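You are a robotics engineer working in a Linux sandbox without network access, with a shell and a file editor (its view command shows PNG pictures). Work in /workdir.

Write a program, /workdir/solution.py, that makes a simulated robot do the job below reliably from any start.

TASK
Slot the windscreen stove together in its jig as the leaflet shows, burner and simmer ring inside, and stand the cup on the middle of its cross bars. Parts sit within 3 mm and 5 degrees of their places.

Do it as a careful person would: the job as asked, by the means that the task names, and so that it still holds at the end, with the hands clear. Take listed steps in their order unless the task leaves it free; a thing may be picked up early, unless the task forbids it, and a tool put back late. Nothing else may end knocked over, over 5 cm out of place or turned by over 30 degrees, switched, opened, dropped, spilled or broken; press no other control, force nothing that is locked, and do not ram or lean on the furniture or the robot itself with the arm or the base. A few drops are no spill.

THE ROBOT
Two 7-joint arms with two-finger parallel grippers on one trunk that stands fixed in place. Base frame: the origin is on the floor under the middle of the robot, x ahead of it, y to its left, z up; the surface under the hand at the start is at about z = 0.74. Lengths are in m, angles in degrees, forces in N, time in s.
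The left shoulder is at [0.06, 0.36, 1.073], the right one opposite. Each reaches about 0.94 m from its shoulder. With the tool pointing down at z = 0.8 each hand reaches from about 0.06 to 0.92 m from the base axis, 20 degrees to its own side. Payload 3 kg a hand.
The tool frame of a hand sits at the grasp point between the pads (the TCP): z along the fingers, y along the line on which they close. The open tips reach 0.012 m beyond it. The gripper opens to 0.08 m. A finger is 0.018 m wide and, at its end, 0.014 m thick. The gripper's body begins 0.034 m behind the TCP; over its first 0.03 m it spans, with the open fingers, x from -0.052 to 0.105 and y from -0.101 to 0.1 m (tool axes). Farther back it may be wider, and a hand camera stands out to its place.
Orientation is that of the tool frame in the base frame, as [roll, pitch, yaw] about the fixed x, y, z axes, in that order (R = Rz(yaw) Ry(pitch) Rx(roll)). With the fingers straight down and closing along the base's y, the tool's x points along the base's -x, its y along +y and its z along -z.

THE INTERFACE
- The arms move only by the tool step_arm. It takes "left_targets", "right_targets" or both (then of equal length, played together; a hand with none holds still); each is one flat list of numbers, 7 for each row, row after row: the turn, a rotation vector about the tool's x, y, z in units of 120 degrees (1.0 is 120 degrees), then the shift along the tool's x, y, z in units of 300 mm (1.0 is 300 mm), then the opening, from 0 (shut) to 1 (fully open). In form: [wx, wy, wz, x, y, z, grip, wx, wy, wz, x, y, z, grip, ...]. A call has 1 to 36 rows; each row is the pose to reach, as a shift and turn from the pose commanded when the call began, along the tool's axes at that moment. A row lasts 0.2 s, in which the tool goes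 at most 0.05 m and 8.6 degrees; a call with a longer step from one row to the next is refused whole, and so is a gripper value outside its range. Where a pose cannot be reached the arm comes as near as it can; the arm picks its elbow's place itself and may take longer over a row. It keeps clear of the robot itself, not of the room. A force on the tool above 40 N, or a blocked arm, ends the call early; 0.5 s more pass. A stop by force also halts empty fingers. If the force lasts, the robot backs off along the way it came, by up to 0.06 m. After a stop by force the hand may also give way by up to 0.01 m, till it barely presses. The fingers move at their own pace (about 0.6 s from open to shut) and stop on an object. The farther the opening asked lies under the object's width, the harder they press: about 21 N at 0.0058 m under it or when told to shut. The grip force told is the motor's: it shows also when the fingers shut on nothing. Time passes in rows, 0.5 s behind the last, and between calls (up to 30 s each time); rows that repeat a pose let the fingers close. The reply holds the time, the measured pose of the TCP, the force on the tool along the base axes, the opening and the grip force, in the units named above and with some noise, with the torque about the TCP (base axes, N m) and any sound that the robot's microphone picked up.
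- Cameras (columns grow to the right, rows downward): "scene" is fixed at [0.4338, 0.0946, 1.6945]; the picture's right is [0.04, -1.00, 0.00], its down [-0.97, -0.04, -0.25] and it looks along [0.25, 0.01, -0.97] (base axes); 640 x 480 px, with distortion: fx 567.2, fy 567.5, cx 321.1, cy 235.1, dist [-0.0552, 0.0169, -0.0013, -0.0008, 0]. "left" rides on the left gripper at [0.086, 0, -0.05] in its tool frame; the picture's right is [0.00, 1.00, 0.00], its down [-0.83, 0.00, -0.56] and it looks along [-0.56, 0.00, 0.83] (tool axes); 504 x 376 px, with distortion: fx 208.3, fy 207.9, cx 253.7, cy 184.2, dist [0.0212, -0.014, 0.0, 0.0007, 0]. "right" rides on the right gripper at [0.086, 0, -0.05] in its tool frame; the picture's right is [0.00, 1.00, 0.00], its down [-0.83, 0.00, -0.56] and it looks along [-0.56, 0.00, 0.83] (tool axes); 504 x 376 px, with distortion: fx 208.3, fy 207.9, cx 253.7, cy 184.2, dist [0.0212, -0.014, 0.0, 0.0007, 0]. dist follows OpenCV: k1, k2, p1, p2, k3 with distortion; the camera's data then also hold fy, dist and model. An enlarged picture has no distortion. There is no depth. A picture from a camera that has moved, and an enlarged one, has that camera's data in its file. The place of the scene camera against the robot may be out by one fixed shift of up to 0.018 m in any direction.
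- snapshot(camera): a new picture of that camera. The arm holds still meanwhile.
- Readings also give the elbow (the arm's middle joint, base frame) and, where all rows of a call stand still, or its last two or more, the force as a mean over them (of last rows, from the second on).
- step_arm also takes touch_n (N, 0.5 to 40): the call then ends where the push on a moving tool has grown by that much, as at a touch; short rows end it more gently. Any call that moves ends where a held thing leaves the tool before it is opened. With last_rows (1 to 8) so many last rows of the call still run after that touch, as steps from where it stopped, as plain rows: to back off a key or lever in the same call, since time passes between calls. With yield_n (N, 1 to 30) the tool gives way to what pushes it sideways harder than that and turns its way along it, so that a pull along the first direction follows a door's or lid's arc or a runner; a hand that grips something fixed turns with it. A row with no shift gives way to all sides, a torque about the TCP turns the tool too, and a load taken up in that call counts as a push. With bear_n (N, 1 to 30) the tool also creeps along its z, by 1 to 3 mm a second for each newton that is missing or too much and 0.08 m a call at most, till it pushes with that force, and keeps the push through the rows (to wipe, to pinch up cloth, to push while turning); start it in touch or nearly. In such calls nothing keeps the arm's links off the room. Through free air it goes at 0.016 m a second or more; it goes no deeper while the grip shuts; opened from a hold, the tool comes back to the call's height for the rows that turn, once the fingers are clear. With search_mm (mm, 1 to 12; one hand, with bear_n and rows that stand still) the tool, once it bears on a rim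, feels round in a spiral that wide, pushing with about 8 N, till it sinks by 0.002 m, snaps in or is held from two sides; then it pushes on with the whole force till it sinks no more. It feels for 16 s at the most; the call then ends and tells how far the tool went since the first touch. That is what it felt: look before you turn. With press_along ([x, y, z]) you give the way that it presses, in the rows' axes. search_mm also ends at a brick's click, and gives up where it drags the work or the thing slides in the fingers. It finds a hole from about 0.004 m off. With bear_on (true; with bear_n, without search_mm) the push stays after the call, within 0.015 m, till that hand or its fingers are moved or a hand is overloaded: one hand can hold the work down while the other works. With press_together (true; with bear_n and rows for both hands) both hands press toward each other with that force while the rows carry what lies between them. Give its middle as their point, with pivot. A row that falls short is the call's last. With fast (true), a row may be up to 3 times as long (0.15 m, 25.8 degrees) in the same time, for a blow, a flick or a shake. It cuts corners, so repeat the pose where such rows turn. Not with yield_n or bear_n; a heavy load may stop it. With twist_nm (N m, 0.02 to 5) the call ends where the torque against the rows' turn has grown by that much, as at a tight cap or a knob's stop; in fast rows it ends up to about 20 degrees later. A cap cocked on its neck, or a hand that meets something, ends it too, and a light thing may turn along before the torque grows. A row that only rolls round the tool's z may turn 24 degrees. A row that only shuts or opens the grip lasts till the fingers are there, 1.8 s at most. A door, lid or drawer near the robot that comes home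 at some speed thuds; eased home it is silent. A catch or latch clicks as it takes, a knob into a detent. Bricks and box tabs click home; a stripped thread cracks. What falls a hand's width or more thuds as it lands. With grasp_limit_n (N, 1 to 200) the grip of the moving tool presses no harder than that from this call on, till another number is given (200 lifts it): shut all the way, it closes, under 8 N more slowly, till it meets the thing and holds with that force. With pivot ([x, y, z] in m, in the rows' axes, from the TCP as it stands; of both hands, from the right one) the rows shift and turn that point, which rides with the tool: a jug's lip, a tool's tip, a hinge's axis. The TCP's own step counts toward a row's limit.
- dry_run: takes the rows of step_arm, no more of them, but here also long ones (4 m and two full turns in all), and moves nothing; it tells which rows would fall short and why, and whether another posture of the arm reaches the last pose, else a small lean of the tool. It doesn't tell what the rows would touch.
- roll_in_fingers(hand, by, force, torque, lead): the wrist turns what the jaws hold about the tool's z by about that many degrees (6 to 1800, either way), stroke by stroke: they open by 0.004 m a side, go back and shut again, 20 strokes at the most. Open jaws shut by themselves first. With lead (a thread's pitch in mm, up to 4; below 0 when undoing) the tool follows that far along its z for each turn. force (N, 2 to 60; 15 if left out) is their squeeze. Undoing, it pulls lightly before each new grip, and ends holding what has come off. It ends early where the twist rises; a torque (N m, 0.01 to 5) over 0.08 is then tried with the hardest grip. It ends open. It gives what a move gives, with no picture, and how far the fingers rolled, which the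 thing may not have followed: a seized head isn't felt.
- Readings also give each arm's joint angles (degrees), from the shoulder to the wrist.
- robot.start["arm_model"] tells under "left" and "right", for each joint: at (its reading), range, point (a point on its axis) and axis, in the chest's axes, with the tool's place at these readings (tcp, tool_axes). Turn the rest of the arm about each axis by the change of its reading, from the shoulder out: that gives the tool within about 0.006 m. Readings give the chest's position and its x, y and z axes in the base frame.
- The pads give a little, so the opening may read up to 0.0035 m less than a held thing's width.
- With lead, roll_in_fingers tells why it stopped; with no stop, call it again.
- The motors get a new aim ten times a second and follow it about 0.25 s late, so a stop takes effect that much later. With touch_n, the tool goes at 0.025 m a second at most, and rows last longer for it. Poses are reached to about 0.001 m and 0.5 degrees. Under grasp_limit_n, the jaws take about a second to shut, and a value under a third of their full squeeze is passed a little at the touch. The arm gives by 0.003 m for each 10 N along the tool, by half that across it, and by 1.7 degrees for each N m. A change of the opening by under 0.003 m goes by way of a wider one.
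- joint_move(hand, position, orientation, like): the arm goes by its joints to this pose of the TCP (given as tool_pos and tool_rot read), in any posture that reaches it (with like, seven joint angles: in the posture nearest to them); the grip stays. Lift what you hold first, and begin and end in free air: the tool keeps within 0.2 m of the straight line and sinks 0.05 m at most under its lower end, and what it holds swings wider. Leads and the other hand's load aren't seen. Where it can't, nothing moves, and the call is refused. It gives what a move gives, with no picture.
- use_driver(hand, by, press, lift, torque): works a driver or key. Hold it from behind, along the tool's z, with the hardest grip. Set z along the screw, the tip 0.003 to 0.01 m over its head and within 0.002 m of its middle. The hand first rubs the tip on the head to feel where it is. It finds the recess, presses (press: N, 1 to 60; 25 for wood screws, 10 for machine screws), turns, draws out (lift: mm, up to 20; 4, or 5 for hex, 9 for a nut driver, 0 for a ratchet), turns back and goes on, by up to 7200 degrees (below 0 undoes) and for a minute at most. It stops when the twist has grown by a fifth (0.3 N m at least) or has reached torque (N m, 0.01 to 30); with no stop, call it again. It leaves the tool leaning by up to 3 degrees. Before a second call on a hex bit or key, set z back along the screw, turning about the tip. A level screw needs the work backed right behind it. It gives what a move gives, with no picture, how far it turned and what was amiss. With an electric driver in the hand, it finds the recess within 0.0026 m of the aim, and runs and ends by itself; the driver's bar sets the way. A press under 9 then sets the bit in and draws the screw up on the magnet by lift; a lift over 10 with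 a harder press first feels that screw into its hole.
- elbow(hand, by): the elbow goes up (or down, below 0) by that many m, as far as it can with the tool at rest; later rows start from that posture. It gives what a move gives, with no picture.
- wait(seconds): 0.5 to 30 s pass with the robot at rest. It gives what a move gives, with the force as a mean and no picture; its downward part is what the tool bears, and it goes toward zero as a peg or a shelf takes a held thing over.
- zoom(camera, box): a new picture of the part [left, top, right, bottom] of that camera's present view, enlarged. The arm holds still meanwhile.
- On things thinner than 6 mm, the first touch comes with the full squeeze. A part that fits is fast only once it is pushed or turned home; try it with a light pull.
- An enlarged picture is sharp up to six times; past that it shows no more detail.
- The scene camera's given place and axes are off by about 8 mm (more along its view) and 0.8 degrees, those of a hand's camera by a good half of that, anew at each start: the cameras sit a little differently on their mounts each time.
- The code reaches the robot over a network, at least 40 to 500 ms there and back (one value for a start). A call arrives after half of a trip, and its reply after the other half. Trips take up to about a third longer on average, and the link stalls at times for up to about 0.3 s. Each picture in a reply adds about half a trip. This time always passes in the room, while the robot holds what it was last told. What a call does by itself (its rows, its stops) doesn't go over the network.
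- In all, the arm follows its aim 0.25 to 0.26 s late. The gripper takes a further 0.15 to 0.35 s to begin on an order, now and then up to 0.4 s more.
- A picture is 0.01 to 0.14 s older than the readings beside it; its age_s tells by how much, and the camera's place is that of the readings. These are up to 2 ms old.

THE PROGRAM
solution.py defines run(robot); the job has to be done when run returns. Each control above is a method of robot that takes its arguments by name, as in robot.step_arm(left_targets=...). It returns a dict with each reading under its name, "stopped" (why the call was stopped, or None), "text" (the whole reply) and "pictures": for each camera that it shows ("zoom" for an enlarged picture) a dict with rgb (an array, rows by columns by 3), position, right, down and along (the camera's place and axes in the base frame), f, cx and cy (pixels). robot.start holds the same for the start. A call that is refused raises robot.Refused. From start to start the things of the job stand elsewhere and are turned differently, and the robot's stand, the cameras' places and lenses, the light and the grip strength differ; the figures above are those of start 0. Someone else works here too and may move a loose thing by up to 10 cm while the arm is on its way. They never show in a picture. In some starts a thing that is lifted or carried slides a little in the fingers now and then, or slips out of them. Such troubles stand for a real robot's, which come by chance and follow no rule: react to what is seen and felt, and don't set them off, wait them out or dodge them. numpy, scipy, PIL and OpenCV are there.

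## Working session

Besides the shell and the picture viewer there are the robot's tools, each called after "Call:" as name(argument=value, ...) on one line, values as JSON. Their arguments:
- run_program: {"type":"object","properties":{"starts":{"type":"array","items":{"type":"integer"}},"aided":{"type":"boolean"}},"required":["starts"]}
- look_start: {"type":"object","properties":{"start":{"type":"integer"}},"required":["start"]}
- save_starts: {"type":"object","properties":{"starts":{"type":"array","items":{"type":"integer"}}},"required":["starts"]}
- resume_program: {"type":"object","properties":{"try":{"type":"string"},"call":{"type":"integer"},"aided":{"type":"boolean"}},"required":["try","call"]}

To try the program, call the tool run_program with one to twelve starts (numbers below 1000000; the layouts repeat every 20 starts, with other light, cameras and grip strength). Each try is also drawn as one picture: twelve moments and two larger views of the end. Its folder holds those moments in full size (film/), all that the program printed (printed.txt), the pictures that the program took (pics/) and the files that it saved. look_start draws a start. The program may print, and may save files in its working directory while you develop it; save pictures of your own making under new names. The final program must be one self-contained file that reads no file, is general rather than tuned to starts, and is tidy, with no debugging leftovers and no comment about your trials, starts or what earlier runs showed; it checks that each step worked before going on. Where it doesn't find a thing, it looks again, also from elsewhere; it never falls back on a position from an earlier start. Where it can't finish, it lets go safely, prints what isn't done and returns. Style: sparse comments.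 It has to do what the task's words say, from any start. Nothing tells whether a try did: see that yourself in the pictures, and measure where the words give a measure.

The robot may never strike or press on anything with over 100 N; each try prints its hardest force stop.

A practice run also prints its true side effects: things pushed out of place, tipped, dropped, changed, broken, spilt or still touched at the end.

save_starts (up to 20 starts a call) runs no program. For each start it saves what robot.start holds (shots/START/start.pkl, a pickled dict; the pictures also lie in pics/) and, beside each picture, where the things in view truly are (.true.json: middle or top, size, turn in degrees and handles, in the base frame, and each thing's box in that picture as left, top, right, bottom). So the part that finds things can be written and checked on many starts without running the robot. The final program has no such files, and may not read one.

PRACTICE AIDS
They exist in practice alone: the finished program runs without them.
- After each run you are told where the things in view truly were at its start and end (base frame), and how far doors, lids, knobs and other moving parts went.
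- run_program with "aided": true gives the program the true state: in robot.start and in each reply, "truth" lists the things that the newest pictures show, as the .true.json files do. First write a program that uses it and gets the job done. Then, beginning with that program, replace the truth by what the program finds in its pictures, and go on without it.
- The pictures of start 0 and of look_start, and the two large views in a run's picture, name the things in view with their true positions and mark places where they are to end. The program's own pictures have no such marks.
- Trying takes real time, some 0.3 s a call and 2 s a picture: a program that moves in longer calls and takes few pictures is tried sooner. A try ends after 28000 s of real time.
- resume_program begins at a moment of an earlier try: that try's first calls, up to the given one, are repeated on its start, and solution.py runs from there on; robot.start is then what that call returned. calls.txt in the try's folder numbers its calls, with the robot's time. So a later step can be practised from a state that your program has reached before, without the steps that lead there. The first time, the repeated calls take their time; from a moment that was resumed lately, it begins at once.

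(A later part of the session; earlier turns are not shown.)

```bash
cd /workdir && cat src/e_plan.py && cat shim.py && cat mock.py
```

```text
# ---------------------------------------------------------------- grasps
# A hold lists the tool poses, in the part's frame, that are the same hold. A station rates a hold for an arm
# at one stage of the handling and tells which of these poses suits best. A grasp has one such pose for each station.

OPEN_TO_TAKE, OPEN_TO_LEAVE, OPEN_NARROW, APPROACH = 16 * MM, 10 * MM, 6 * MM, 50 * MM
MEETING = np.array([0.47, 0, TRAVEL_Z + 0.05])
Hold = collections.namedtuple('Hold', 'cost span alike')
Grasp = collections.namedtuple('Grasp', 'cost arm span tools room', defaults=[OPEN_TO_TAKE])


def crowding(T, width, things, leeway=0.0):
    """How tight the room is for the hand at T; infinite if it would touch something."""
    P = hand_skin(min(width, FULL_WIDTH))
    margin = np.interp(P[:, 2], [-0.034, -0.006], [3 * MM, 1 * MM]) - leeway
    P, cost = apply(T, P), 0.0
    for solids, pose in things:
        Q, hand, slack = apply(inv(pose), P), apply(inv(pose), T[:3, 3]), np.inf
        for solid in solids:
            if solid.distance(hand) < 0.19 and solid.distance(Q[::16]).min() < 0.04:
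                slack = min(slack, np.min(solid.distance(Q) - margin))
        if slack < 0:
            return np.inf
        cost += np.exp(-slack / (4 * MM))
    return cost


def gap(P, things, but=()):
    """The least distance from any of the points to any of the things."""
    return min(solid.distance(apply(inv(pose), P)).min() for solids, pose in things for solid in solids if solid not in but)


def pinch(part, x, z, pitch, cost):
    """The hold across a part's thickness or diameter with the fingertips at (x, z)."""
    T = tool((x, 0, z), 0, pitch) @ shift(z=-TIP)
    return Hold(cost, part.width, [S @ T for S in part.turns])


def top_holds(part):
    """Holds from above, with which a part can be built in."""
    plate = isinstance(part, Plate)
    offsets = [(x, abs(x) / 25 + (x == 0) * 9 * part.crossed) for x in (0, 16, -16, 29, -29)] if plate else [(0, 0)]
    pitches = [0] + [p * sign for p in (8, 15, 21, 26, 31) + (() if plate else (37, 44, 52)) for sign in (1, -1)]
    return [pinch(part, x * MM, part.height - part.depth * share, pitch, cost + (pitch / 22) ** 2 + 6 * (1 - share))
            for (x, cost), pitch, share in itertools.product(offsets, pitches, (1, 0.8, 0.62, 0.45))]


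def side_holds(part):
    """Holds from below and from the sides, for a part that has fallen over."""
    holds = [Hold(cost, span, [part.flip @ T for T in alike]) for cost, span, alike in top_holds(part)]
    for pitch, sign in itertools.product(range(45, 136, 15), (1, -1)):
        if isinstance(part, Round):
            holds.append(pinch(part, sign * 8 * MM, part.height / 2, sign * pitch, 1))
        else:
            holds += [pinch(part, -sign * 33 * MM, z, sign * pitch, 1.5) for z in np.linspace(0, part.height, 5)[1:4]]
    return holds


def edge_holds(part):
    """Holds on both long edges of a plate as it lies."""
    if isinstance(part, Round) or abs(part.pose[2, 1]) < 0.4:
        return []
    holds, length, normal = [], part.pose[:3, 0], part.pose[:3, 1] * np.sign(part.pose[2, 1])
    level = unit(Z - (Z @ length) * length)
    slope = between(level, normal)
    for follow, x, pitch, deep, sign in itertools.product((0, 0.5, 1) if slope > 4 else (0,), (0, 18, -18, 30, -30, 41, -41),
                                                          (0, 10, -10, 20, -20, 30, -30), (5, 1.5, -1.2), (1, -1)):
        up, skew = unit(level * (1 - follow) + normal * follow), np.radians(slope * (1 - follow))
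        if skew < 0.45:
            tip = apply(part.pose, part.middle + X * x * MM) - up * (part.height / 2 * np.sin(skew) + deep * MM)
            T = frame(np.array([length * sign, np.cross(length * sign, up), -up]).T, tip) @ turn(Y, pitch)
            T = frame(p=up * 9 * MM * abs(np.sin(np.radians(pitch)))) @ T @ shift(z=-TIP)
            cost = 1 + abs(abs(x) - 30) / 25 + abs(pitch) / 5 + (5 - deep) / 6 + 6 * skew
            holds.append(Hold(cost, part.height * np.cos(skew), [inv(part.pose) @ T]))
    return holds


def presses(part):
    """Shut fingers set on a part as it lies."""
    spots = [apply(part.pose, part.middle + X * x * MM) + Z * MM for x in (0, 25, -25, 42, -42)]
    if isinstance(part, Round):
        spots = [np.r_[part.centre[:2] - (back, 0), apply(part.pose, part.points)[:, 2].max()] for back in (0, 0.013)]
    return [Hold(np.linalg.norm(spot - spots[0]) / 0.03 + (pitch / 22) ** 2, 0,
                 [inv(part.pose) @ tool(spot + Z * 6 * MM, heading, pitch) @ shift(z=-TIP)])
            for spot, pitch, heading in itertools.product(spots, (0, 14, -14, 27, -27, 38, -38), range(0, 360, 15))]


def at_rest(pose, things, room, part=None, leeway=0.0):
    """The station at which a part lies at a pose, with the fingers that much wider than the hold."""
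    around = things + ([(part.solids, pose)] if part else [])

    def rate(arm, hold):
        best, width = (np.inf, None), hold.span + room
        tools = [(pose @ T, T) for T in hold.alike if (pose @ T)[2, 2] < -0.45]
        for strain, i in sorted((max(arm.strain(W), arm.strain(lifted(W))), i) for i, (W, _) in enumerate(tools)):
            if strain >= best[0] - 0.3:
                break
            W, T = tools[i]
            cost = crowding(W, width, around, leeway)
            if strain + cost < best[0]:
                cost = max(cost, crowding(W @ shift(z=-0.03), width, around, leeway),
                           crowding(W, hold.span, things, leeway), crowding(shift(z=0.03) @ W, width, things, leeway))
            best = (strain + cost, T) if strain + cost < best[0] else best
        return best
    return rate


def meetings(giver, mine, theirs):
    """Poses in mid-air, with their costs and the best first, at which two hands can both hold a part."""
    across, middle, found = unit(theirs[:3, 2] - mine[:3, 2]), (mine[:3, 3] + theirs[:3, 3]) / 2, []
    lined_up = swing(across, Y * giver.sign) @ shift(*-middle)
    for azimuth, roll in itertools.product((0, 25, -25), range(0, 360, 20)):
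        pose = shift(*MEETING) @ turn(Z, azimuth) @ turn(Y, roll) @ lined_up
        A, B = pose @ mine, pose @ theirs
        if max(A[2, 2], B[2, 2]) < 0.05:
            found.append((giver.strain(A) + giver.other.strain(B) + A[2, 2] + B[2, 2] + 2 + abs(azimuth) / 60, pose))
    return sorted((f for f in found if np.isfinite(f[0])), key=lambda f: f[0])


def in_hand(part, grip, span):
    """The station at which the other hand, at `grip`, has the part."""
    giver = [(HAND_BODY + fingers(min(span + OPEN_TO_TAKE, FULL_WIDTH)), grip @ shift(z=-back)) for back in (0, 0.03)]

    def rate(arm, hold):
        width, free = hold.span + OPEN_TO_TAKE, []
        for T in hold.alike:
            if between(T[:3, 2], grip[:3, 2]) > 60 and np.isfinite(crowding(T, width, [(part.solids, np.eye(4))])):
                cost = crowding(T, width, giver, -3 * MM)
                if np.isfinite(cost):
                    free.append((2 * max(cost, crowding(T @ shift(z=-0.03), width, giver, -3 * MM)), T))
        rated = [(cost + meeting, T) for cost, T in sorted(free, key=lambda f: f[0])[:4]
                 for meeting, _ in meetings(arm.other, grip, T)[:1]]
        return min(rated, key=lambda r: r[0], default=(np.inf, None))
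    return rate


def plan(holds, arms, *stations):
    """The grasps that work at all stations, best first."""
    tie = itertools.count()
    queue = sorted((hold.cost, next(tie), arm, hold, []) for hold in holds for arm in arms)
    while queue:
        cost, _, arm, hold, tools = heapq.heappop(queue)
        if len(tools) == len(stations):
            yield Grasp(cost, arm, hold.span, tools)
            continue
        extra, T = stations[len(tools)](arm, hold)
        if np.isfinite(extra):
            heapq.heappush(queue, (cost + extra, next(tie), arm, hold, tools + [T]))


def passing(giver, part, grip, span, put, again=True):
    """The other hand's grasp of a held part: one that suits the station `put`, or one from which to pass it back."""
    station = in_hand(part, grip, span)
    grasp = next(plan(top_holds(part), [giver.other], put, station), None)
    if grasp is None and again:
        for spare in itertools.islice(plan(side_holds(part), [giver.other], station), 8):
            back = passing(giver.other, part, spare.tools[-1], spare.span, put, False)
            if back:
                return spare._replace(cost=spare.cost + back.cost)
    return grasp


def levelled(part, T, steep=0.6):
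    """A part at T, turned about its middle by the least that lets it rest on a level."""
    axis = T[:3, 1 if isinstance(part, Plate) else 2]
    rest = Z * np.copysign(1, axis[2]) if abs(axis[2]) >= steep else unit(axis * [1, 1, 0])
    return turned_about(apply(T, part.middle), swing(axis, rest)) @ T


def squeezed(part, held, span):
    """A part's pose in the tool's frame once the fingers have lined it up."""
    for axis in (2,) if isinstance(part, Round) else (0,) if span > 0.01 else (0, 2):
        held = swing(held[:3, axis], unit(held[:3, axis] * [1, 0, 1])) @ held
    return shift(y=-apply(held, part.middle)[1]) @ held




# ================================================================ dev shim
import pickle, time, traceback, sys, os, zlib
np.set_printoptions(precision=2, suppress=True, linewidth=220)
_LOG = open('log.txt', 'w'); _S = dict(n=0, fit=0, job=None, depth=0, t0=time.time(), search=0, drops={})
def log(*a):
    print(f"[{_S['n']:3d}]" + ' ' * _S['depth'], *a, file=_LOG, flush=True)
def _f(v): return '[' + ' '.join(f'{x:.1f}' for x in v) + ']'
def _rel(T):
    j = _S['job']; B = j.board if j and j.board is not None else np.eye(4)
    return _f(untwist(inv(B) @ T) / MM_DEG)
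def _relp(p):
    return _f(apply(inv(_S['job'].board), p) / MM)
_call = Link.call
def _call2(self, name, **kw):
    r = _call(self, name, **kw); _S['n'] += 1
    if 'bear_n' in kw: log('BEAR', r['text'][:300].replace('\n', ' | '))
    if name == 'step_arm':
        side = 'left' if 'left_targets' in kw else 'right'
        opts = {k: v for k, v in kw.items() if 'targets' not in k}
        if r['stopped'] or (opts and np.linalg.norm(r[side + '_ft_force']) > 2.5) or 'sound' in r['text'] or 'short' in r['text']:
            extra = [l for l in r['text'].split('\n') if not any(l.startswith(p) for p in ('left_', 'right_', 'chest', 't:', 'left joints', 'right joints'))]
            extra = [e.replace('the force on the tool changed by as much as was asked; the commanded pose now lies on the row\'s line, as far along as the tool got', 'touch') for e in extra]
            log(name, side, len(kw[side + '_targets']) // 7, opts, 'F', r[side + '_ft_force'], 'w', r[side + '_width'], 't', r['t'], extra)
    if name == 'dry_run' and 'short' in r['text']: log('dry', r['text'][:250])
    if 'truth' in r:
        for t in r['truth']:
            if 'tilt' in t and _S['n'] == 1: _S.setdefault('seen', set()).add((t['name'], tuple(t['centre']), t['tilt']))
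            if 'tilt' in t and any(k in t['name'] for k in ('burner', 'ring', 'wall', 'bar', 'cup', 'floor')) and _S['n'] > 1:
                key = (t['name'], tuple(t['centre']), t['tilt'])
                if key not in _S.setdefault('seen', set()):
                    _S['seen'].add(key); log('   TRUTH', t['name'], _relp(t['centre']) if _S['job'].board is not None else t['centre'], t['tilt'], t['yaw'])
    return r
Link.call = _call2
def _dump(views):
    return [dict(rgb=v.rgb, T=v.T, f=v.f, c=v.c, dist=v.dist, tool=getattr(v, 'tool', None), side=getattr(getattr(v, 'arm', None), 'side', None),
                 hands=[([(b.lo, b.hi) for b in s], T) for s, T in v.hands]) for v in views]
_fit = Fit.__init__
def _fit2(self, views, solids, start, sigma, about=None, others=()):
    _fit(self, views, solids, start, sigma, about, others)
    if sys._getframe(1).f_code.co_name == 'both_views': return
    q = sys._getframe(1).f_code.co_qualname
    _S['fit'] += 1; k = _S['fit']; who = q.split('.')[1 if '.' in q else 0]
    ims = []; per = []
    for v in views:
        im = cv2.resize(v.rgb[..., ::-1], None, fx=1.5, fy=1.5, interpolation=cv2.INTER_CUBIC)
        im = (255 * (im / 255.) ** 0.75).astype(np.uint8)
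        for view, uv, normal, J, W in self.linearise():
            if view is v:
                G = v.profiles(uv, normal, 4)
                pk = G[:, 1:-1] * (G[:, 1:-1] >= G[:, :-2]) * (G[:, 1:-1] > G[:, 2:])
                good = pk[:, 5:10].max(1) > self.FAINT; per.append(f'{(good * W).sum() / max(W.sum(), 1e-9):.2f}/{len(W)}')
                for p, g in zip(uv, good):
                    cv2.circle(im, tuple(np.round((p * 1.5 + .25) * 16).astype(int)), 14, (0, 255, 0) if g else (0, 0, 255), -1, cv2.LINE_AA, 4)
        cv2.putText(im, f'{k} {who} {self.score:.2f}', (3, 16), 0, 0.6, (0, 255, 255), 2); ims.append(im)
    cv2.imwrite(f'f{k:03d}.jpg', np.hstack(ims), [cv2.IMWRITE_JPEG_QUALITY, 80])
    j = _S['job']; part = next((i for i, p in enumerate(j.kit) if p.solids is solids), None)
    if _S.get('views') is not views:
        _S['views'] = views
        pickle.dump(dict(views=_dump(views), start=start, sigma=sigma, about=about, T=self.T, who=who, board=j.board,
                         part=part, poses=[p.pose for p in j.kit]), open(f'f{k:03d}.pkl', 'wb'))
    if who != 'calibrate' or self.score < 0.65:
        log(f'fit{k} {who} {self.score:.2f} m{self.merit:.0f}', *per, 'd', _f(self.x * self.sigma / MM_DEG), 'mid',
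            _rel(self.T @ shift(*j.kit[part].middle)) if part is not None else _rel(self.T))
Fit.__init__ = _fit2
_search = search
def search(part, pool, views, things, backdrop=()):
    t = time.process_time(); r = _search(part, pool, views, things, backdrop); j = _S['job']; _S['search'] += 1
    pickle.dump(dict(views=_dump(views), board=j.board, part=j.kit.index(part), poses=[p.pose for p in j.kit], centre=pool[:, :3, 3].mean(0), n=len(pool), found=r),
                open(f"s{_S['search']:03d}.pkl", 'wb'))
    log('search', _S['search'], part.name, len(pool), f'{time.process_time() - t:.1f}s')
    return r
def _wrap(cls, name, show=None, enter=True, args=None):
    f = getattr(cls, name)
    def g(self, *a, **k):
        if enter: log(name, *[x.name for x in a if isinstance(x, Part)], *(args(self, *a) if args else ()), 't', self.link.readings['t'], 'real', round(time.time() - _S['t0']))
        _S['depth'] += enter
        try: r = f(self, *a, **k)
        except Trouble as e:
            if not hasattr(e, 'told'): e.told = 1; log('TROUBLE', e, [a.width for a in self.arms])
            raise
        finally: _S['depth'] -= enter
        if show: log(name, '->', show(self, r, *a))
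        return r
    setattr(cls, name, g)
for _n in ('build_in', 'set_aside', 'recover', 'hand_over', 'drag', 'lay_down'): _wrap(Job, _n)
_wrap(Job, 'study', lambda s, r, p, *a: r is not None and _rel(r @ shift(*p.middle)), args=lambda s, p, c, r, e=(): (_relp(c), r, len(e)))
_wrap(Job, 'calibrate', lambda s, r: (r, _f(untwist(s.board) / MM_DEG)), False)
def _grasp(g, p, pose):
    T = g.tools[0]; W = pose @ T
    return f"{g.arm.side} h{g.arm.coordinates(W)[0][5]:.0f} lean {between(-Z, W[:3, 2]):.0f} span {g.span / MM:.0f} n{len(g.tools)} tip {_f((apply(T, [0, 0, TIP]) - Z * p.height) / MM)} z {_f(T[:3, 2])} cost {g.cost:.1f} room {g.room / MM:.0f}"
_wrap(Job, 'choose', lambda s, g, p, goal, *a: g and _grasp(g, p, p.pose), False)
_wrap(Job, 'lower', lambda s, r, arm, place, *a: f'gap {r / MM:.2f} off {_f(untwist(inv(place) @ arm.pose @ arm.held) / MM_DEG)}', False)
_wrap(Job, 'grip', lambda s, r, arm, *a: f'{arm.side} width {arm.width / MM:.1f} of {arm.span / MM:.1f}', False)
_wrap(Job, 'suits', lambda s, r, arm, *a: r is not None, False)
_settle = Arm.settle
def _settle2(self, target, *a, **k):
    n = _S['n']; _settle(self, target, *a, **k)
    if _S['n'] - n > 1: log('settle', _S['n'] - n, _f(untwist(inv(target) @ self.pose) / MM_DEG))
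Arm.settle = _settle2
_init = Job.__init__
def _init2(self, robot):
    _S['job'] = self; _init(self, robot)
    rng = np.random.default_rng(zlib.crc32(repr((robot.start['left_tool_pos'], DROP_SEED)).encode()))
    _S['drops'] = {self.kit[k].name: rng.uniform(0, 1) for k in rng.choice(DROP_FROM, DROPS, replace=False)}
    log('drops', _S['drops'])
    for k in DRAGS: self.kit[k].misses = 3
Job.__init__ = _init2
_home = Arm.go_home
def _home2(self):
    n = _S['n']; _home(self)
    if _S['n'] > n: log('home', self.side, self.reading('joint angles'))
Arm.go_home = _home2
_carry = Job.carry
def _carry2(self, arm, target):
    share = _S['drops'].pop(arm.load.name, None)
    if share is None: return _carry(self, arm, target)
    if DROP_FAR > 1: share = (0.72 + 0.28 * share) / DROP_FAR
    level = max(target[2, 3], BOARD_Z + 0.076 + 0.03 + arm.load.height)
    stops = [lifted(arm.aim, level), lifted(target, level)]
    arm.make_room(stops); poses = arm.path(stops, 0.035)
    arm.play(poses[:max(2, int(share * DROP_FAR * len(poses)))])
    log('FORCED DROP', arm.load.name, 'at', _rel(arm.pose))
    arm.set_opening(arm.span + 0.012); arm.set_opening(0)
    raise Trouble('forced drop')
Job.carry = _carry2
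_recover = Job.recover
def _recover2(self, *a):
    if time.time() - _S['t0'] > 2400: raise RuntimeError('time cap')
    return _recover(self, *a)
Job.recover = _recover2
_wrap(Job, 'follow_board', lambda s, r: _f(untwist(s.board) / MM_DEG), False)
_run = run
def run(robot):
    try: _run(robot)
    except Exception: log(traceback.format_exc()); print(traceback.format_exc()[-600:])
    j = _S['job']; log('END real', round(time.time() - _S['t0']), 'sim', j.link.readings['t'], 'setbacks', j.setbacks, [p.name for p in j.kit if not p.placed])
"""Kinematic stand-in for flow tests: python3 mock.py START [event=call ...]"""
import sys, core, time
from core import *
from t13 import setup, load
EV = dict(a.split('=') for a in sys.argv[2:])
class Refused(Exception): pass
class Mock:
    Refused = Refused
    def __init__(s, i):
        s.start = load(f'shots/{i}/start.pkl'); arms, s.board, s.kit = setup(i)
        s.T = {a.side: a.pose for a in arms}; s.w = {a.side: .08 for a in arms}; s.held = {}; s.t = 0; s.n = 0; s.pics = 0; s.grabs = 0
        s.rng = np.random.default_rng(0)
    def reply(s, stopped=None):
        s.n += 1; r = dict(stopped=stopped, text='', t=s.t)
        for h, T in s.T.items():
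            r.update({h + '_tool_pos': T[:3, 3] + s.rng.normal(size=3) * 2e-4, h + '_tool_rot': Rot.from_matrix(T[:3, :3]).as_euler('xyz', degrees=True), h + '_width': s.w[h], h + '_ft_force': [0, 0, 0], h + '_gripper_force': 0})
        return r
    def dry_run(s, **k): return dict(text='every row is in reach')
    def wait(s, seconds): return s.reply()
    def rest(s, p):
        T = levelled(p, p.pose, 0 if isinstance(p, Plate) else .6); x, y, _ = apply(inv(s.board) @ T, p.middle)
        z = BOARD_Z if abs(x) < .14 and abs(y) < .26 else .74
        p.pose = shift(z=z - apply(T, p.points)[:, 2].min()) @ T
    def step_arm(s, touch_n=None, bear_n=None, press_along=None, **k):
        key = next(x for x in k if 'targets' in x); h = key.split('_')[0]; rows = np.array(k[key]).reshape(-1, 7); T0 = last = s.T[h]
        assert 1 <= len(rows) <= 36
        for i, r in enumerate(rows):
            T = T0 @ twist(np.r_[r[3:6] * .3, r[:3] * np.radians(120)]); d, a = apart(last, T); before, last = last, T
            assert d <= .0501 and a <= 8.61 and 0 <= r[6] <= 1, (d, a, r[6])
            s.t += max(.2, d / .025 if touch_n else 0); s.T[h] = T
            P = apply(T, hand_skin(round(s.w[h], 3)))
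            if h in s.held: P = np.r_[P, apply(T @ s.held[h][1], s.held[h][0].points)]
            if bear_n:
                p = min(s.kit, key=lambda p: np.linalg.norm(p.centre - before[:3, 3])); p.pose = shift(*(T - before)[:2, 3]) @ p.pose
                if i == len(rows) - 1: s.rest(p)
                continue
            things = [([BOARD, TABLE, LEAFLET] + BACK_ROW + RACK_BLOCKS, s.board)] + [(p.solids, p.pose) for p in s.kit if not any(p is q[0] for q in s.held.values()) and (h not in s.held or not touch_n)]
            if h in s.held and not touch_n: P = P[:len(hand_skin(round(s.w[h], 3)))]
            o = 'left' if h == 'right' else 'right'
            things.append((HAND_BODY + fingers(s.w[o]), s.T[o]))
            near = [(q, pose) for q, pose in things if min(x.distance(apply(inv(pose), T[:3, 3])) for x in q) < .2]
            g = gap(P, near) if near else 1
            if g < -3e-4 and touch_n and (h not in s.held or g < -1.5e-3): s.T[h] = before if d < 2e-3 else T; return s.reply('touch')
            if g < -1e-3 and not touch_n and r[6] * .08 >= s.w[h] - 1e-3 - (h in s.held): print('   HIT', s.n, h, round(g / MM, 1))
            if h in s.held:
                p, rel, w = s.held[h]
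                if o not in s.held or s.held[o][0] is not p: p.pose = T @ rel
                seat = apply(s.board @ p.goal, p.middle) - p.centre
                if touch_n and np.linalg.norm(seat[:2]) < .004 and seat[2] > 3e-4: return s.reply('touch')
                if r[6] * .08 > w:
                    del s.held[h]; s.w[h] = r[6] * .08
                    if o in s.held and s.held[o][0] is p: continue
                    if np.linalg.norm(p.centre - apply(s.board @ p.goal, p.middle)) < .004: p.pose = shift(z=(s.board @ p.goal)[2, 3] - p.pose[2, 3]) @ p.pose
                    else: s.rest(p)
                elif EV.get('drop') == str(s.grabs) and T[2, 3] > .83 and len(rows) > 4 and i and not touch_n:
                    del s.held[h]; s.w[h] = 0; EV.pop('drop'); xy = eval(EV.get('at', '(-.09,.15)'))
                    R = turn(Z, float(EV.get('yaw', 30))) @ turn(X, float(EV.get('roll', 90 if isinstance(p, Plate) else 0))) @ shift(*-p.middle)
                    z = 0 if abs(xy[0]) < .14 and abs(xy[1]) < .26 else -.012
                    p.pose = s.board @ shift(*xy, z - apply(R, p.points)[:, 2].min()) @ R
                    return s.reply('the held thing left the tool')
            else:
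                if r[6] == 0 and s.w[h] > 0:
                    s.w[h] = 0
                    for p in s.kit:
                        line = apply(inv(p.pose) @ T, [[x, y, z] for y in np.arange(-.04, .04, .0005) for z in (0, .006, .0115) for x in (-.008, 0, .008)])
                        hit = (np.min([q.distance(line) for q in p.solids], 0) < 4e-4).reshape(-1, 9).any(1)
                        if hit.any() and s.lastw > .003:
                            w = (np.ptp(np.nonzero(hit)[0]) - 1) * .0005; s.held[h] = (p, inv(T) @ p.pose, w); s.w[h] = w; s.grabs += 1
                    if EV.get('v'): print('   grip', h, s.w[h], apply(T, [0, 0, TIP]) / MM, T[:3, 2], min((p.centre / MM for p in s.kit), key=lambda c: np.linalg.norm(c - T[:3, 3] / MM)))
                else: s.w[h] = s.lastw = r[6] * .08
        s.t += .6
        return s.reply()
    def snapshot(s, camera): s.pics += 1; return dict(pictures={camera: dict(s.start['pictures'][camera])})
    def zoom(s, camera, box):
        s.pics += 1; assert 0 <= box[0] < box[2] <= 504 and 0 <= box[1] < box[3] <= 376, box
        p = dict(s.start['pictures'][camera]); k = 504 / (box[2] - box[0])
        p.update(f=p['f'] * k, fy=p['f'] * k, cx=(p['cx'] - box[0]) * k, cy=(p['cy'] - box[1]) * k, dist=None); return dict(pictures={'zoom': p})
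robot = Mock(int(sys.argv[1])); J = []
class FakeFit:
    def __init__(s, views, solids, start, sigma, about=None, others=()):
        s.views = views; s.count = 0; k = next((i for i, p in enumerate(J[0].kit) if p.solids is solids), None); s.covariance = np.eye(6) * 1e-8
        true = robot.board if k is None else robot.kit[k].pose; mid = np.zeros(3) if k is None else robot.kit[k].middle
        if k is not None:
            n = 2 if isinstance(robot.kit[k], Plate) else 360
            true = min((true @ turn(Z, 360 / n * i) for i in range(n)), key=lambda T: apart(T, start)[1])
        ok = np.linalg.norm(apply(true, mid) - apply(start, mid)) < 3.5 * MM * max(sigma[:3]) and apart(true, start)[1] < 3 * max(sigma[3:]) + .5
        ok = ok and any(v.within(v.project(apply(true, mid))) for v in views)
        s.T, s.score, s.merit = (true, .8, 50) if ok else (start, .1, -50)
core.Fit = FakeFit; core.shows = lambda *a, **k: True
def fake_search(part, pool, views, things, backdrop=()):
    p = robot.kit[J[0].kit.index(part)]
    return [p.pose if np.linalg.norm(pool[:, :3, 3] - p.centre, axis=1).min() < .01 else pool[0] @ shift(*-part.middle)]
core.search = fake_search
def sightings(self, part, view):
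    p = robot.kit[self.kit.index(part)]
    return [(0, p.centre + [.005, .005, 0])] if view.within(view.project(p.centre)) else []
core.Bench.sightings = sightings
init = Job.__init__
def init2(self, r): J.append(self); init(self, r)
Job.__init__ = init2
ti = Trouble.__init__
Trouble.__init__ = lambda self, *a: (print('   trouble:', robot.n, *a), ti(self, *a))[1]
for name in ('set_aside', 'recover', 'hand_over', 'drag', 'lay_down'):
    def wrap(f, name=name):
        def g(s, *a):
            t = time.time(); print('  ', name, robot.n, *[x.name for x in a if isinstance(x, Part)]); r = f(s, *a); print('  ', name, 'done', f'{time.time() - t:.0f}s'); return r
        return g
    setattr(Job, name, wrap(getattr(Job, name)))
if __name__ == '__main__':
    t0 = time.time(); core.run(robot)
    print(sys.argv[1:], 'calls', robot.n, 'pics', robot.pics, 'sim', round(robot.t), 'real', round(time.time() - t0), 'off', [round(float(np.linalg.norm(p.centre - apply(robot.board @ q.goal, p.middle))) / MM, 1) for p, q in zip(robot.kit, J[0].kit)])
```

```bash
cd /workdir && cat src/a_geo.py src/b_models.py
```

```text
"""Builds the windscreen stove in the leaflet's order and stands the cup on it.

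Both hand cameras are first calibrated on the jig. Each part is then found by fitting its edges,
grasped clear of its neighbours, measured again in the fingers just above its place,
lowered by touch, and checked once it is let go. A part that slips, falls or has been moved
is looked for anew and taken up as it lies, if need be by way of the other hand.
"""
import collections
import contextlib
import functools
import heapq
import itertools

import cv2
import numpy as np
from scipy.optimize import least_squares
from scipy.spatial.transform import Rotation as Rot

MM = 0.001
X, Y, Z = np.eye(3)
MM_DEG = np.array([MM] * 3 + [np.pi / 180] * 3)


class Trouble(Exception):
    """A step did not work."""


# ---------------------------------------------------------------- geometry

def unit(v):
    return v / np.maximum(np.linalg.norm(v, axis=-1, keepdims=True), 1e-12)


def frame(R=None, p=(0, 0, 0)):
    T = np.eye(4)
    if R is not None:
        T[:3, :3] = R
    T[:3, 3] = p
    return T


def turn(axis, degrees):
    return frame(Rot.from_rotvec(np.asarray(axis, float) * degrees, degrees=True).as_matrix())


def shift(x=0.0, y=0.0, z=0.0):
    return frame(p=(x, y, z))


def twist(v):
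    """The pose, or poses, of a shift and a rotation vector."""
    T = np.tile(np.eye(4), v.shape[:-1] + (1, 1))
    T[..., :3, :3], T[..., :3, 3] = Rot.from_rotvec(v[..., 3:]).as_matrix(), v[..., :3]
    return T


def untwist(T):
    return np.r_[T[:3, 3], Rot.from_matrix(T[:3, :3]).as_rotvec()]


def inv(T):
    return frame(T[:3, :3].T, -T[:3, :3].T @ T[:3, 3])


def apply(T, P):
    return np.asarray(P) @ T[:3, :3].T + T[:3, 3]


def swing(a, b):
    """The smallest turn that takes direction a to b."""
    axis = np.cross(a, b)
    if np.linalg.norm(axis) < 1e-9:
        return np.eye(4) if a @ b > 0 else turn(X, 180)
    return turn(unit(axis), between(a, b))


def between(a, b):
    return np.degrees(np.arctan2(np.linalg.norm(np.cross(a, b)), np.dot(a, b)))


def apart(A, B):
    """Distance and angle between two poses."""
    d = untwist(inv(A) @ B)
    return np.linalg.norm(d[:3]), np.degrees(np.linalg.norm(d[3:]))


def turned_about(point, rotation):
    return shift(*point) @ rotation @ shift(*-np.asarray(point))


def bearing(v):
    return np.degrees(np.arctan2(v[1], v[0]))


def circle(n):
    a = np.linspace(0, 2 * np.pi, n, endpoint=False)
    return np.c_[np.cos(a), np.sin(a), 0 * a]


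# ---------------------------------------------------------------- solids (sizes given in mm)

class Box:
    """A plain block in the frame `at` that only hides things or is in the way."""

    def __init__(self, x0, x1, y0, y1, z0, z1, at=np.eye(4)):
        self.at = at
        self.lo = np.array([min(x0, x1), min(y0, y1), min(z0, z1)]) * MM
        self.hi = np.array([max(x0, x1), max(y0, y1), max(z0, z1)]) * MM

    def inside(self, P):
        return np.ones(P.shape[:-1], bool)

    def distance(self, P):
        d = np.abs(apply(inv(self.at), P) - (self.lo + self.hi) / 2) - (self.hi - self.lo) / 2
        return np.linalg.norm(np.maximum(d, 0), axis=-1) + np.minimum(d.max(-1), 0)

    def skin(self, step):
        """Points all over the faces."""
        lines = [np.linspace(a, b, 2 + int((b - a) / step)) for a, b in zip(self.lo, self.hi)]
        P = np.stack(np.meshgrid(*lines), -1).reshape(-1, 3)
        return apply(self.at, P[np.any((P == self.lo) | (P == self.hi), 1)])


class Prism(Box):
    """An outline with holes, drawn out along the z of the frame `at`."""

    def __init__(self, outline, z0, z1, at=np.eye(4), holes=(), step=2.0, weight=1.0):
        loops = [np.array(loop, float) * MM for loop in (outline, *holes)]
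        z0, z1 = z0 * MM, z1 * MM
        self.at, self.weight = at, weight
        self.lo, self.hi = np.r_[loops[0].min(0), z0], np.r_[loops[0].max(0), z1]
        self.cell = max(0.1 * MM, (self.hi - self.lo)[:2].max() / 1200)
        self.mask = np.zeros(np.ceil((self.hi - self.lo)[1::-1] / self.cell).astype(int) + 1, np.uint8)
        rows = []

        def edge(a, b, n1, n2):
            n = max(1, round(np.linalg.norm(b - a) / (step * MM)))
            rows.extend((a + (b - a) * (i + 0.5) / n, unit(b - a), n1, n2) for i in range(n))

        for k, loop in enumerate(loops):
            corners = np.round((loop - self.lo[:2]) / self.cell * 16).astype(np.int32)
            cv2.fillPoly(self.mask, [corners], int(k == 0), shift=4)
            ahead = np.roll(loop, -1, 0)
            sense = np.sign(np.sum(loop[:, 0] * ahead[:, 1] - loop[:, 1] * ahead[:, 0])) * (-1 if k else 1)
            d = unit(ahead - loop)
            out = np.c_[d[:, 1], -d[:, 0], np.zeros(len(d))] * sense
            for i, (a, b) in enumerate(zip(loop, ahead)):
                edge(np.r_[a, z0], np.r_[b, z0], out[i], -Z)
                edge(np.r_[a, z1], np.r_[b, z1], out[i], Z)
                if out[i] @ out[i - 1] < 0.85:
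                    edge(np.r_[a, z0], np.r_[a, z1], out[i], out[i - 1])
        rows = np.array(rows)
        self.points = apply(at, rows[:, 0])
        self.tangents, self.n1, self.n2 = (rows[:, i] @ at[:3, :3].T for i in (1, 2, 3))

    def edges(self, eye):
        """Points, tangents, outward directions and weights of the edges that face the eye."""
        ray = unit(eye - self.points)
        f1, f2 = np.sum(ray * self.n1, 1), np.sum(ray * self.n2, 1)
        ok = np.maximum(f1, f2) > 0
        w = np.where(np.minimum(f1, f2) < 0.02, 1.0, 0.4) * self.weight
        return self.points[ok], self.tangents[ok], unit(self.n1 + self.n2)[ok], w[ok]

    def inside(self, P):
        ij = np.round((P[..., :2] - self.lo[:2]) / self.cell).astype(int)
        ij = np.clip(ij, 0, np.array(self.mask.shape[::-1]) - 1)
        return self.mask[ij[..., 1], ij[..., 0]] > 0


class Tube:
    """A round solid about z. `rims` gives the weights of its circles: outer and inner, foot and top."""

    def __init__(self, r0, r1, z0, z1, rims=(1, 1, 1, 1)):
        self.at, self.r0, self.r1 = np.eye(4), r0 * MM, r1 * MM
        self.lo, self.hi = np.array([-r1, -r1, z0]) * MM, np.array([r1, r1, z1]) * MM
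        self.rims = list(zip(itertools.product(((self.r1, 1), (self.r0, -1)), ((z0 * MM, -Z), (z1 * MM, Z))), rims))
        self.points = np.concatenate([circle(48) * self.r1 + Z * z * MM
                                      for z in np.linspace(z0, z1, 2 + int((z1 - z0) / 8))])

    def edges(self, eye):
        out, rows = circle(72), []
        for ((r, sense), (z, end)), weight in self.rims:
            P = out * r + Z * z
            ray = unit(eye - P)
            ok = np.maximum(np.sum(ray * out, 1) * sense, ray @ end) > 0
            rows.append((P[ok], np.cross(Z, out)[ok], unit(out * sense + end)[ok], np.full(ok.sum(), weight * (r > 0))))
        far = np.hypot(*eye[:2])
        z = np.arange(self.lo[2] + MM, self.hi[2], 2 * MM)
        for side in (-1, 1) if far > self.r1 * 1.05 else ():
            a = np.arctan2(eye[1], eye[0]) + side * np.arccos(self.r1 / far)
            n = np.tile([np.cos(a), np.sin(a), 0], (len(z), 1))
            rows.append((n * self.r1 + z[:, None] * Z, 0 * n + Z, n, np.ones(len(z))))
        return tuple(np.concatenate(column) for column in zip(*rows))

    def inside(self, P):
        r = np.hypot(P[..., 0], P[..., 1])
        return (r >= self.r0) & (r <= self.r1)

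    def distance(self, P):
        out = np.hypot(P[..., 0], P[..., 1]) - self.r1
        up = np.maximum(self.lo[2] - P[..., 2], P[..., 2] - self.hi[2])
        return np.hypot(np.maximum(out, 0), np.maximum(up, 0)) + np.minimum(np.maximum(out, up), 0)


def block(x0, x1, y0, y1, z0, z1, **options):
    return Prism([(x0, y0), (x1, y0), (x1, y1), (x0, y1)], z0, z1, **options)


def edges_of(solids, eye):
    return [np.concatenate(column) for column in zip(*(solid.edges(eye) for solid in solids))]


def unhidden(P, eye, things):
    """Which of the points the eye sees past the (solids, pose) pairs."""
    free = np.ones(len(P), bool)
    for solids, T in things:
        for solid in solids:
            back = inv(T @ solid.at)
            a = apply(back, P)
            d = apply(back, eye) - a
            d[np.abs(d) < 1e-9] = 1e-9
            t0, t1 = (solid.lo - a) / d, (solid.hi - a) / d
            near, far = np.maximum(np.minimum(t0, t1).max(1), 0), np.minimum(np.maximum(t0, t1).min(1), 1)
            hit = free & (near < far)
            if hit.any():
                t = near[hit, None] + (far - near)[hit, None] * np.linspace(0.01, 0.99, 20)
                free[hit] = ~solid.inside(a[hit, None] + d[hit, None] * t[..., None]).any(1)
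    return free


# ---------------------------------------------------------------- the kit
# The board's frame is at the middle of its top, x away from the robot.

BOARD_Z, BOARD_THICK = 0.752, 12 * MM
FLOOR_TOP, SPAN = 3.0, 46.0
RACK_X, RACKS = 60, ((120, 12), (170, 12), (220, 12), (-120, 12), (-170, 8), (-220, 8))

BOARD = block(-140, 140, -260, 260, -12, 0, step=4)
TABLE = Box(-900, 900, -1500, 1500, -100, -12)
LEAFLET = Box(0, 340, -280, 280, -80, 0, at=shift(172 * MM, 0, -BOARD_THICK) @ turn(Y, -55))
BACK_ROW = [Box(135, 400, 300, 1200, -12, 85), Box(190, 400, -350, -900, -12, 60)]
RACK_BLOCKS = [block(RACK_X - 28, RACK_X + 28, y + s * 1.3, y + s * 8, 0, h, step=4)
               for y, h in RACKS for s in (-1, 1)]
JIG = [solid for s in (-1, 1) for solid in (block(-70.3, 70.3, s * 61.35, s * 70.3, 0, 4.1, weight=0.6),
                                            block(s * 61.35, s * 70.3, -60.2, 60.2, 0, 4.1, weight=0.6))]
RAIL = np.array([(1.2, FLOOR_TOP), (4.15, FLOOR_TOP), (4.15, 17.1), (2.63, 17.1), (1.2, 14.6)])
FLOOR = [block(-59.8, 59.8, -59.8, 59.8, 0, FLOOR_TOP), Tube(25.7, 27.7, FLOOR_TOP, 6.1, rims=(0, 0.5, 0, 0.7))] + [
    Prism(RAIL * [side, 1] + [y, 0], -30, 30, at=frame(np.array([Y, Z, X]).T))
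    for y in (-SPAN, SPAN) for side in (-1, 1)]


def sheet(height, lower, upper, holes_at=None):
    """A 114 mm plate along x with chamfered slots (x, depth) from below and from above."""
    def side(slots):
        points = [(-57, 1.5), (-55.5, 0)]
        for x, depth in slots:
            points += [(x - 4.1, 0), (x - 1.6, 2.5), (x - 1.6, depth), (x + 1.6, depth), (x + 1.6, 2.5), (x + 4.1, 0)]
        return np.array(points + [(55.5, 0), (57, 1.5)])

    outline = np.r_[side(lower), (side(upper) * [1, -1] + [0, height])[::-1]]
    holes = [circle(12)[:, :2] * 3.5 + [x, holes_at] for x in range(-30, 31, 12) if holes_at]
    return [Prism(outline, -1, 1, at=turn(X, 90), holes=holes)]


class Part:
    """A piece of the kit. Its frame is at the middle of its foot, z up when built in.

    It goes in by `sinks`, and the fingertips reach `depth` down its sides. Each of `turns` leaves it the same.
    `sketch` holds the closed loops of its rough outline about its middle. A fit that scores `sure` is beyond doubt.
    """

    def __init__(self, name, solids, height, goal, sinks, depth):
        self.name, self.solids, self.goal = name, list(solids), goal
        self.height, self.sinks, self.depth = height * MM, sinks * MM, depth * MM
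        self.points = np.concatenate([solid.points for solid in solids])
        self.middle = Z * self.height / 2
        self.flip = turned_about(self.middle, turn(Y, 180))
        self.pose = self.whereabouts = None
        self.placed, self.rests_on, self.misses = False, [], 0

    @property
    def centre(self):
        return apply(self.pose, self.middle)

    def change(self, A, B):
        """How far its middle and its upright differ between two poses."""
        return np.linalg.norm(apply(A, self.middle) - apply(B, self.middle)), between(A[:3, 2], B[:3, 2])


class Plate(Part):
    width, reach, feet, sure = 2 * MM, 66 * MM, np.outer((-SPAN, SPAN), X) * MM, 0.76
    turns = [turn(Z, 0), turn(Z, 180)]

    def __init__(self, name, solids, height, goal, sinks, depth, rack, crossed=False):
        super().__init__(name, solids, height, goal, sinks, depth)
        self.rack, self.crossed = shift(RACK_X * MM, RACKS[rack][0] * MM), crossed
        corners = np.array([(-57, 0, -height / 2), (57, 0, -height / 2), (57, 0, height / 2), (-57, 0, height / 2)]) * MM
        self.sketch = np.concatenate([np.linspace(a, b, round(np.linalg.norm(b - a) / 0.014), endpoint=False)
                                      for a, b in zip(corners, np.roll(corners, -1, 0))])[None]


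class Round(Part):
    feet, sure = np.zeros((1, 3)), 0.68
    turns = [turn(Z, yaw) for yaw in range(0, 360, 9)]

    def __init__(self, name, solids, height, goal, sinks, depth, radius, colour, paint):
        super().__init__(name, solids, height, goal, sinks, depth)
        self.width, self.reach, self.colour = 2 * radius * MM, np.hypot(radius, height / 2) * MM, colour
        self.sketch = np.array([circle(14) * (radius + 0.5) * MM + end * self.middle for end in (-1, 1)])
        self.paint = np.concatenate([(circle(36) * r + Z * z) * MM for r, z, _ in paint])
        self.paint_normals = np.concatenate([circle(36) * (up == 0) + Z * up for _, _, up in paint])


def make_kit():
    """The parts in the leaflet's order, with their places on the floor plate."""
    def place(x, y, z, yaw=0):
        return shift(x * MM, y * MM, (FLOOR_TOP + z) * MM) @ turn(Z, yaw)

    slots, notches = [(-SPAN, 32.3), (SPAN, 32.3)], [(-SPAN, 6), (SPAN, 6)]
    side_wall = sheet(64, [], [slots[0], (0, 6), slots[1]], holes_at=24)
    end_wall = sheet(64, slots, [(0, 6)], holes_at=13)
    burner = [Tube(0, 24, 0, 26, rims=(0.6, 0, 0, 0)), Tube(0, 24.3, 26, 27, rims=(0.3, 0.3, 0, 0)),
              Tube(0, 23.6, 27, 29.6, rims=(0, 0.7, 0, 0)), Tube(0, 15, 29.6, 30, rims=(0, 2, 0, 0))]
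    ring = [Tube(25, 27, 0, 11, rims=(1, 0.7, 0.5, 0)), Tube(10.1, 26.3, 10, 12, rims=(0, 0.3, 0.4, 2))]
    cup = [Tube(27.2, 29, 0.4, 61.6, rims=(0.7, 0.6, 0, 1)), Tube(0, 27.2, 0, 2, rims=(0, 0, 0, 0)),
           Tube(29, 29.6, 42, 54.2, rims=(1, 1, 0, 0))]
    ring_paint = ([(r, 12.3, 1) for r in (13, 18, 22, 25)] + [(27.3, z, 0) for z in (3, 8)]
                  + [(r, 9.7, -1) for r in (13, 18, 22)])
    kit = [
        Round('burner', burner, 30, place(0, 0, 0), 3.5, 22, 24, 'blue', [(24.4, z, 0) for z in range(3, 25, 4)]),
        Round('simmer ring', ring, 12, place(0, 0, 20), 10, 9.5, 27, 'brass', ring_paint),
        Plate('first side wall', side_wall, 64, place(0, -SPAN, 0), 14.5, 28, rack=0),
        Plate('second side wall', side_wall, 64, place(0, SPAN, 0), 14.5, 28, rack=1),
        Plate('first end wall', end_wall, 64, place(SPAN, 0, 0, 90), 64, 28, rack=2),
        Plate('second end wall', end_wall, 64, place(-SPAN, 0, 0, 90), 64, 28, rack=3),
        Plate('brass cross bar', sheet(24, notches, [(0, 12)]), 24, place(0, 0, 52, 90), 12, 13.5, rack=4),
        Plate('red cross bar', sheet(24, [notches[0], (0, 12), notches[1]], []), 24, place(0, 0, 52), 24, 13.5,
              rack=5, crossed=True),
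        Round('cup', cup, 62, place(0, 0, 76), 0, 32, 29.6, 'orange', [(30, z, 0) for z in (44, 48, 52)]),
    ]
    for k, below in ((1, [0]), (4, [2, 3]), (5, [2, 3]), (6, [2, 3]), (7, [4, 5]), (8, [6, 7])):
        kit[k].rests_on = [kit[i] for i in below]
    return kit
```

```bash
cd /workdir && ls runs | tail -30; cat lg.sh; ls runs/*030* | head -20
```

```text
024_start68
024_start69
024_start70
024_start71
025_start72
025_start73
025_start74
025_start75
025_start76
025_start77
025_start78
025_start79
025_start80
025_start81
025_start82
025_start83
026_start74
027_start74
028_start74
029_start74
030_start43
030_start44
030_start45
030_start46
030_start47
030_start48
030_start51
030_start53
030_start55
030_start56
#!/bin/bash
# lg.sh run from-pattern lines
awk -v p="$2" '$0~p{f=1} f' runs/$1/log.txt | grep -v -E "fit[0-9]+ study|home |search |\] *study [a-z]|suits|settle" | sed -e 's/ real [0-9]*//' -e 's/  */ /g' | head -${3:-40} | cut -c1-${4:-150}
runs/030_start43:
calls.txt
f001.jpg
f001.pkl
f002.jpg
f002.pkl
f003.jpg
f003.pkl
f004.jpg
f004.pkl
f005.jpg
f005.pkl
f006.jpg
f006.pkl
f007.jpg
f007.pkl
f008.jpg
f008.pkl
f009.jpg
f009.pkl
```

```bash
cd /workdir && diff -r src src_v3; diff <(cat src_v3/[a-z]_*.py) good_v3.py
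```

```text
diff -r src/d_arms.py src_v3/d_arms.py
86,89d85
<     def check_load(self):
<         if not self.holding:
<             raise Trouble(f'the {self.load.name} has slipped out of the fingers')
< 
diff -r src/e_plan.py src_v3/e_plan.py
5c5
< OPEN_TO_TAKE, OPEN_TO_LEAVE, OPEN_NARROW, APPROACH = 16 * MM, 10 * MM, 6 * MM, 50 * MM
---
> OPEN_TO_TAKE, OPEN_TO_LEAVE, APPROACH = 16 * MM, 10 * MM, 50 * MM
8c8
< Grasp = collections.namedtuple('Grasp', 'cost arm span tools room', defaults=[OPEN_TO_TAKE])
---
> Grasp = collections.namedtuple('Grasp', 'cost arm span tools')
54c54,55
<             holds += [pinch(part, -sign * 33 * MM, z, sign * pitch, 1.5) for z in np.linspace(0, part.height, 5)[1:4]]
---
>             holds += [pinch(part, -sign * x * MM, z, sign * pitch, cost)
>                       for x, cost in ((33, 1.5), (45, 4)) for z in np.linspace(0, part.height, 5)[1:4]]
diff -r src/f_scene.py src_v3/f_scene.py
12c12
<         self.board, self.setbacks, self.shaken, self.chance = None, 0, False, np.random.default_rng(0)
---
>         self.board, self.setbacks, self.chance = None, 0, np.random.default_rng(0)
diff -r src/g_hands.py src_v3/g_hands.py
41c41
<         arm.opening = min(grasp.span + grasp.room, FULL_WIDTH)
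---
>         arm.opening = min(grasp.span + OPEN_TO_TAKE, FULL_WIDTH)
56d55
<         arm.check_load()
93c92,93
<         arm.check_load()
---
>         if not arm.holding:
>             raise Trouble(f'the {part.name} has slipped out of the fingers')
152,155c152,155
<         # Long slots are followed all the way; short ones draw the parts below into line only once they have taken.
<         ramp = sinks if sinks > 30 else 3
<         arm.play([frame(p=entry * np.clip(h / ramp, 0, 1) + Z * h * MM) @ place @ inv(arm.held) for h in heights], touch_n=6)
<         arm.check_load()
---
>         arm.play([frame(p=entry * np.clip(h / max(sinks, 1), 0, 1) + Z * h * MM) @ place @ inv(arm.held) for h in heights],
>                  touch_n=6)
>         if not arm.holding:
>             raise Trouble(f'the {arm.load.name} has slipped out of the fingers')
diff -r src/h_job.py src_v3/h_job.py
14c14
<         return off < within and abs(part.pose[2, 3] - goal[2, 3]) < 3 * MM and lean < 4.5 and square
---
>         return off < within and lean < 4.5 and square
42,47c42,44
<         grasps, holds = [], top_holds(part) + side_holds(part)
<         ways = [(holds + edge_holds(part), take, OPEN_TO_TAKE, 0)]
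<         if isinstance(part, Plate):
<             ways.append((holds, at_rest(part.pose, self.obstacles(part), OPEN_NARROW, part, 2 * MM), OPEN_NARROW, 4))
<         for arm, (holds, take, room, risk) in itertools.product(self.arms, ways):
<             for grasp in itertools.islice(plan(holds, [arm], take), 6):
---
>         grasps = []
>         for arm in self.arms:
>             for grasp in itertools.islice(plan(top_holds(part) + side_holds(part) + edge_holds(part), [arm], take), 6):
50c47
<                     grasps.append(grasp._replace(cost=grasp.cost + risk + onward.cost / 2, room=room))
---
>                     grasps.append(grasp._replace(cost=grasp.cost + onward.cost / 2))
95,98d91
<         arm = next((arm for arm in self.arms if arm.load), None)
<         if arm is None and self.shaken and part.sinks:
<             for below in part.rests_on:
<                 self.find(below, 1)
99a93
>         arm = next((arm for arm in self.arms if arm.load), None)
133d126
<             self.shaken = True
140,142c133
<                     # Slotted plates that have slid along the rails are drawn back by the next one.
<                     drawn_back = isinstance(p, Plate) and p.rests_on and not all(q.placed for q in self.kit[:-1])
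<                     p.placed = p.placed and self.seated(p, 6 * MM if drawn_back else 3 * MM)
---
>                     p.placed = p.placed and self.seated(p)
917,918c917
<             holds += [pinch(part, -sign * x * MM, z, sign * pitch, cost)
<                       for x, cost in ((33, 1.5), (45, 4)) for z in np.linspace(0, part.height, 5)[1:4]]
---
>             holds += [pinch(part, -sign * 33 * MM, z, sign * pitch, 1.5) for z in np.linspace(0, part.height, 5)[1:4]]
```

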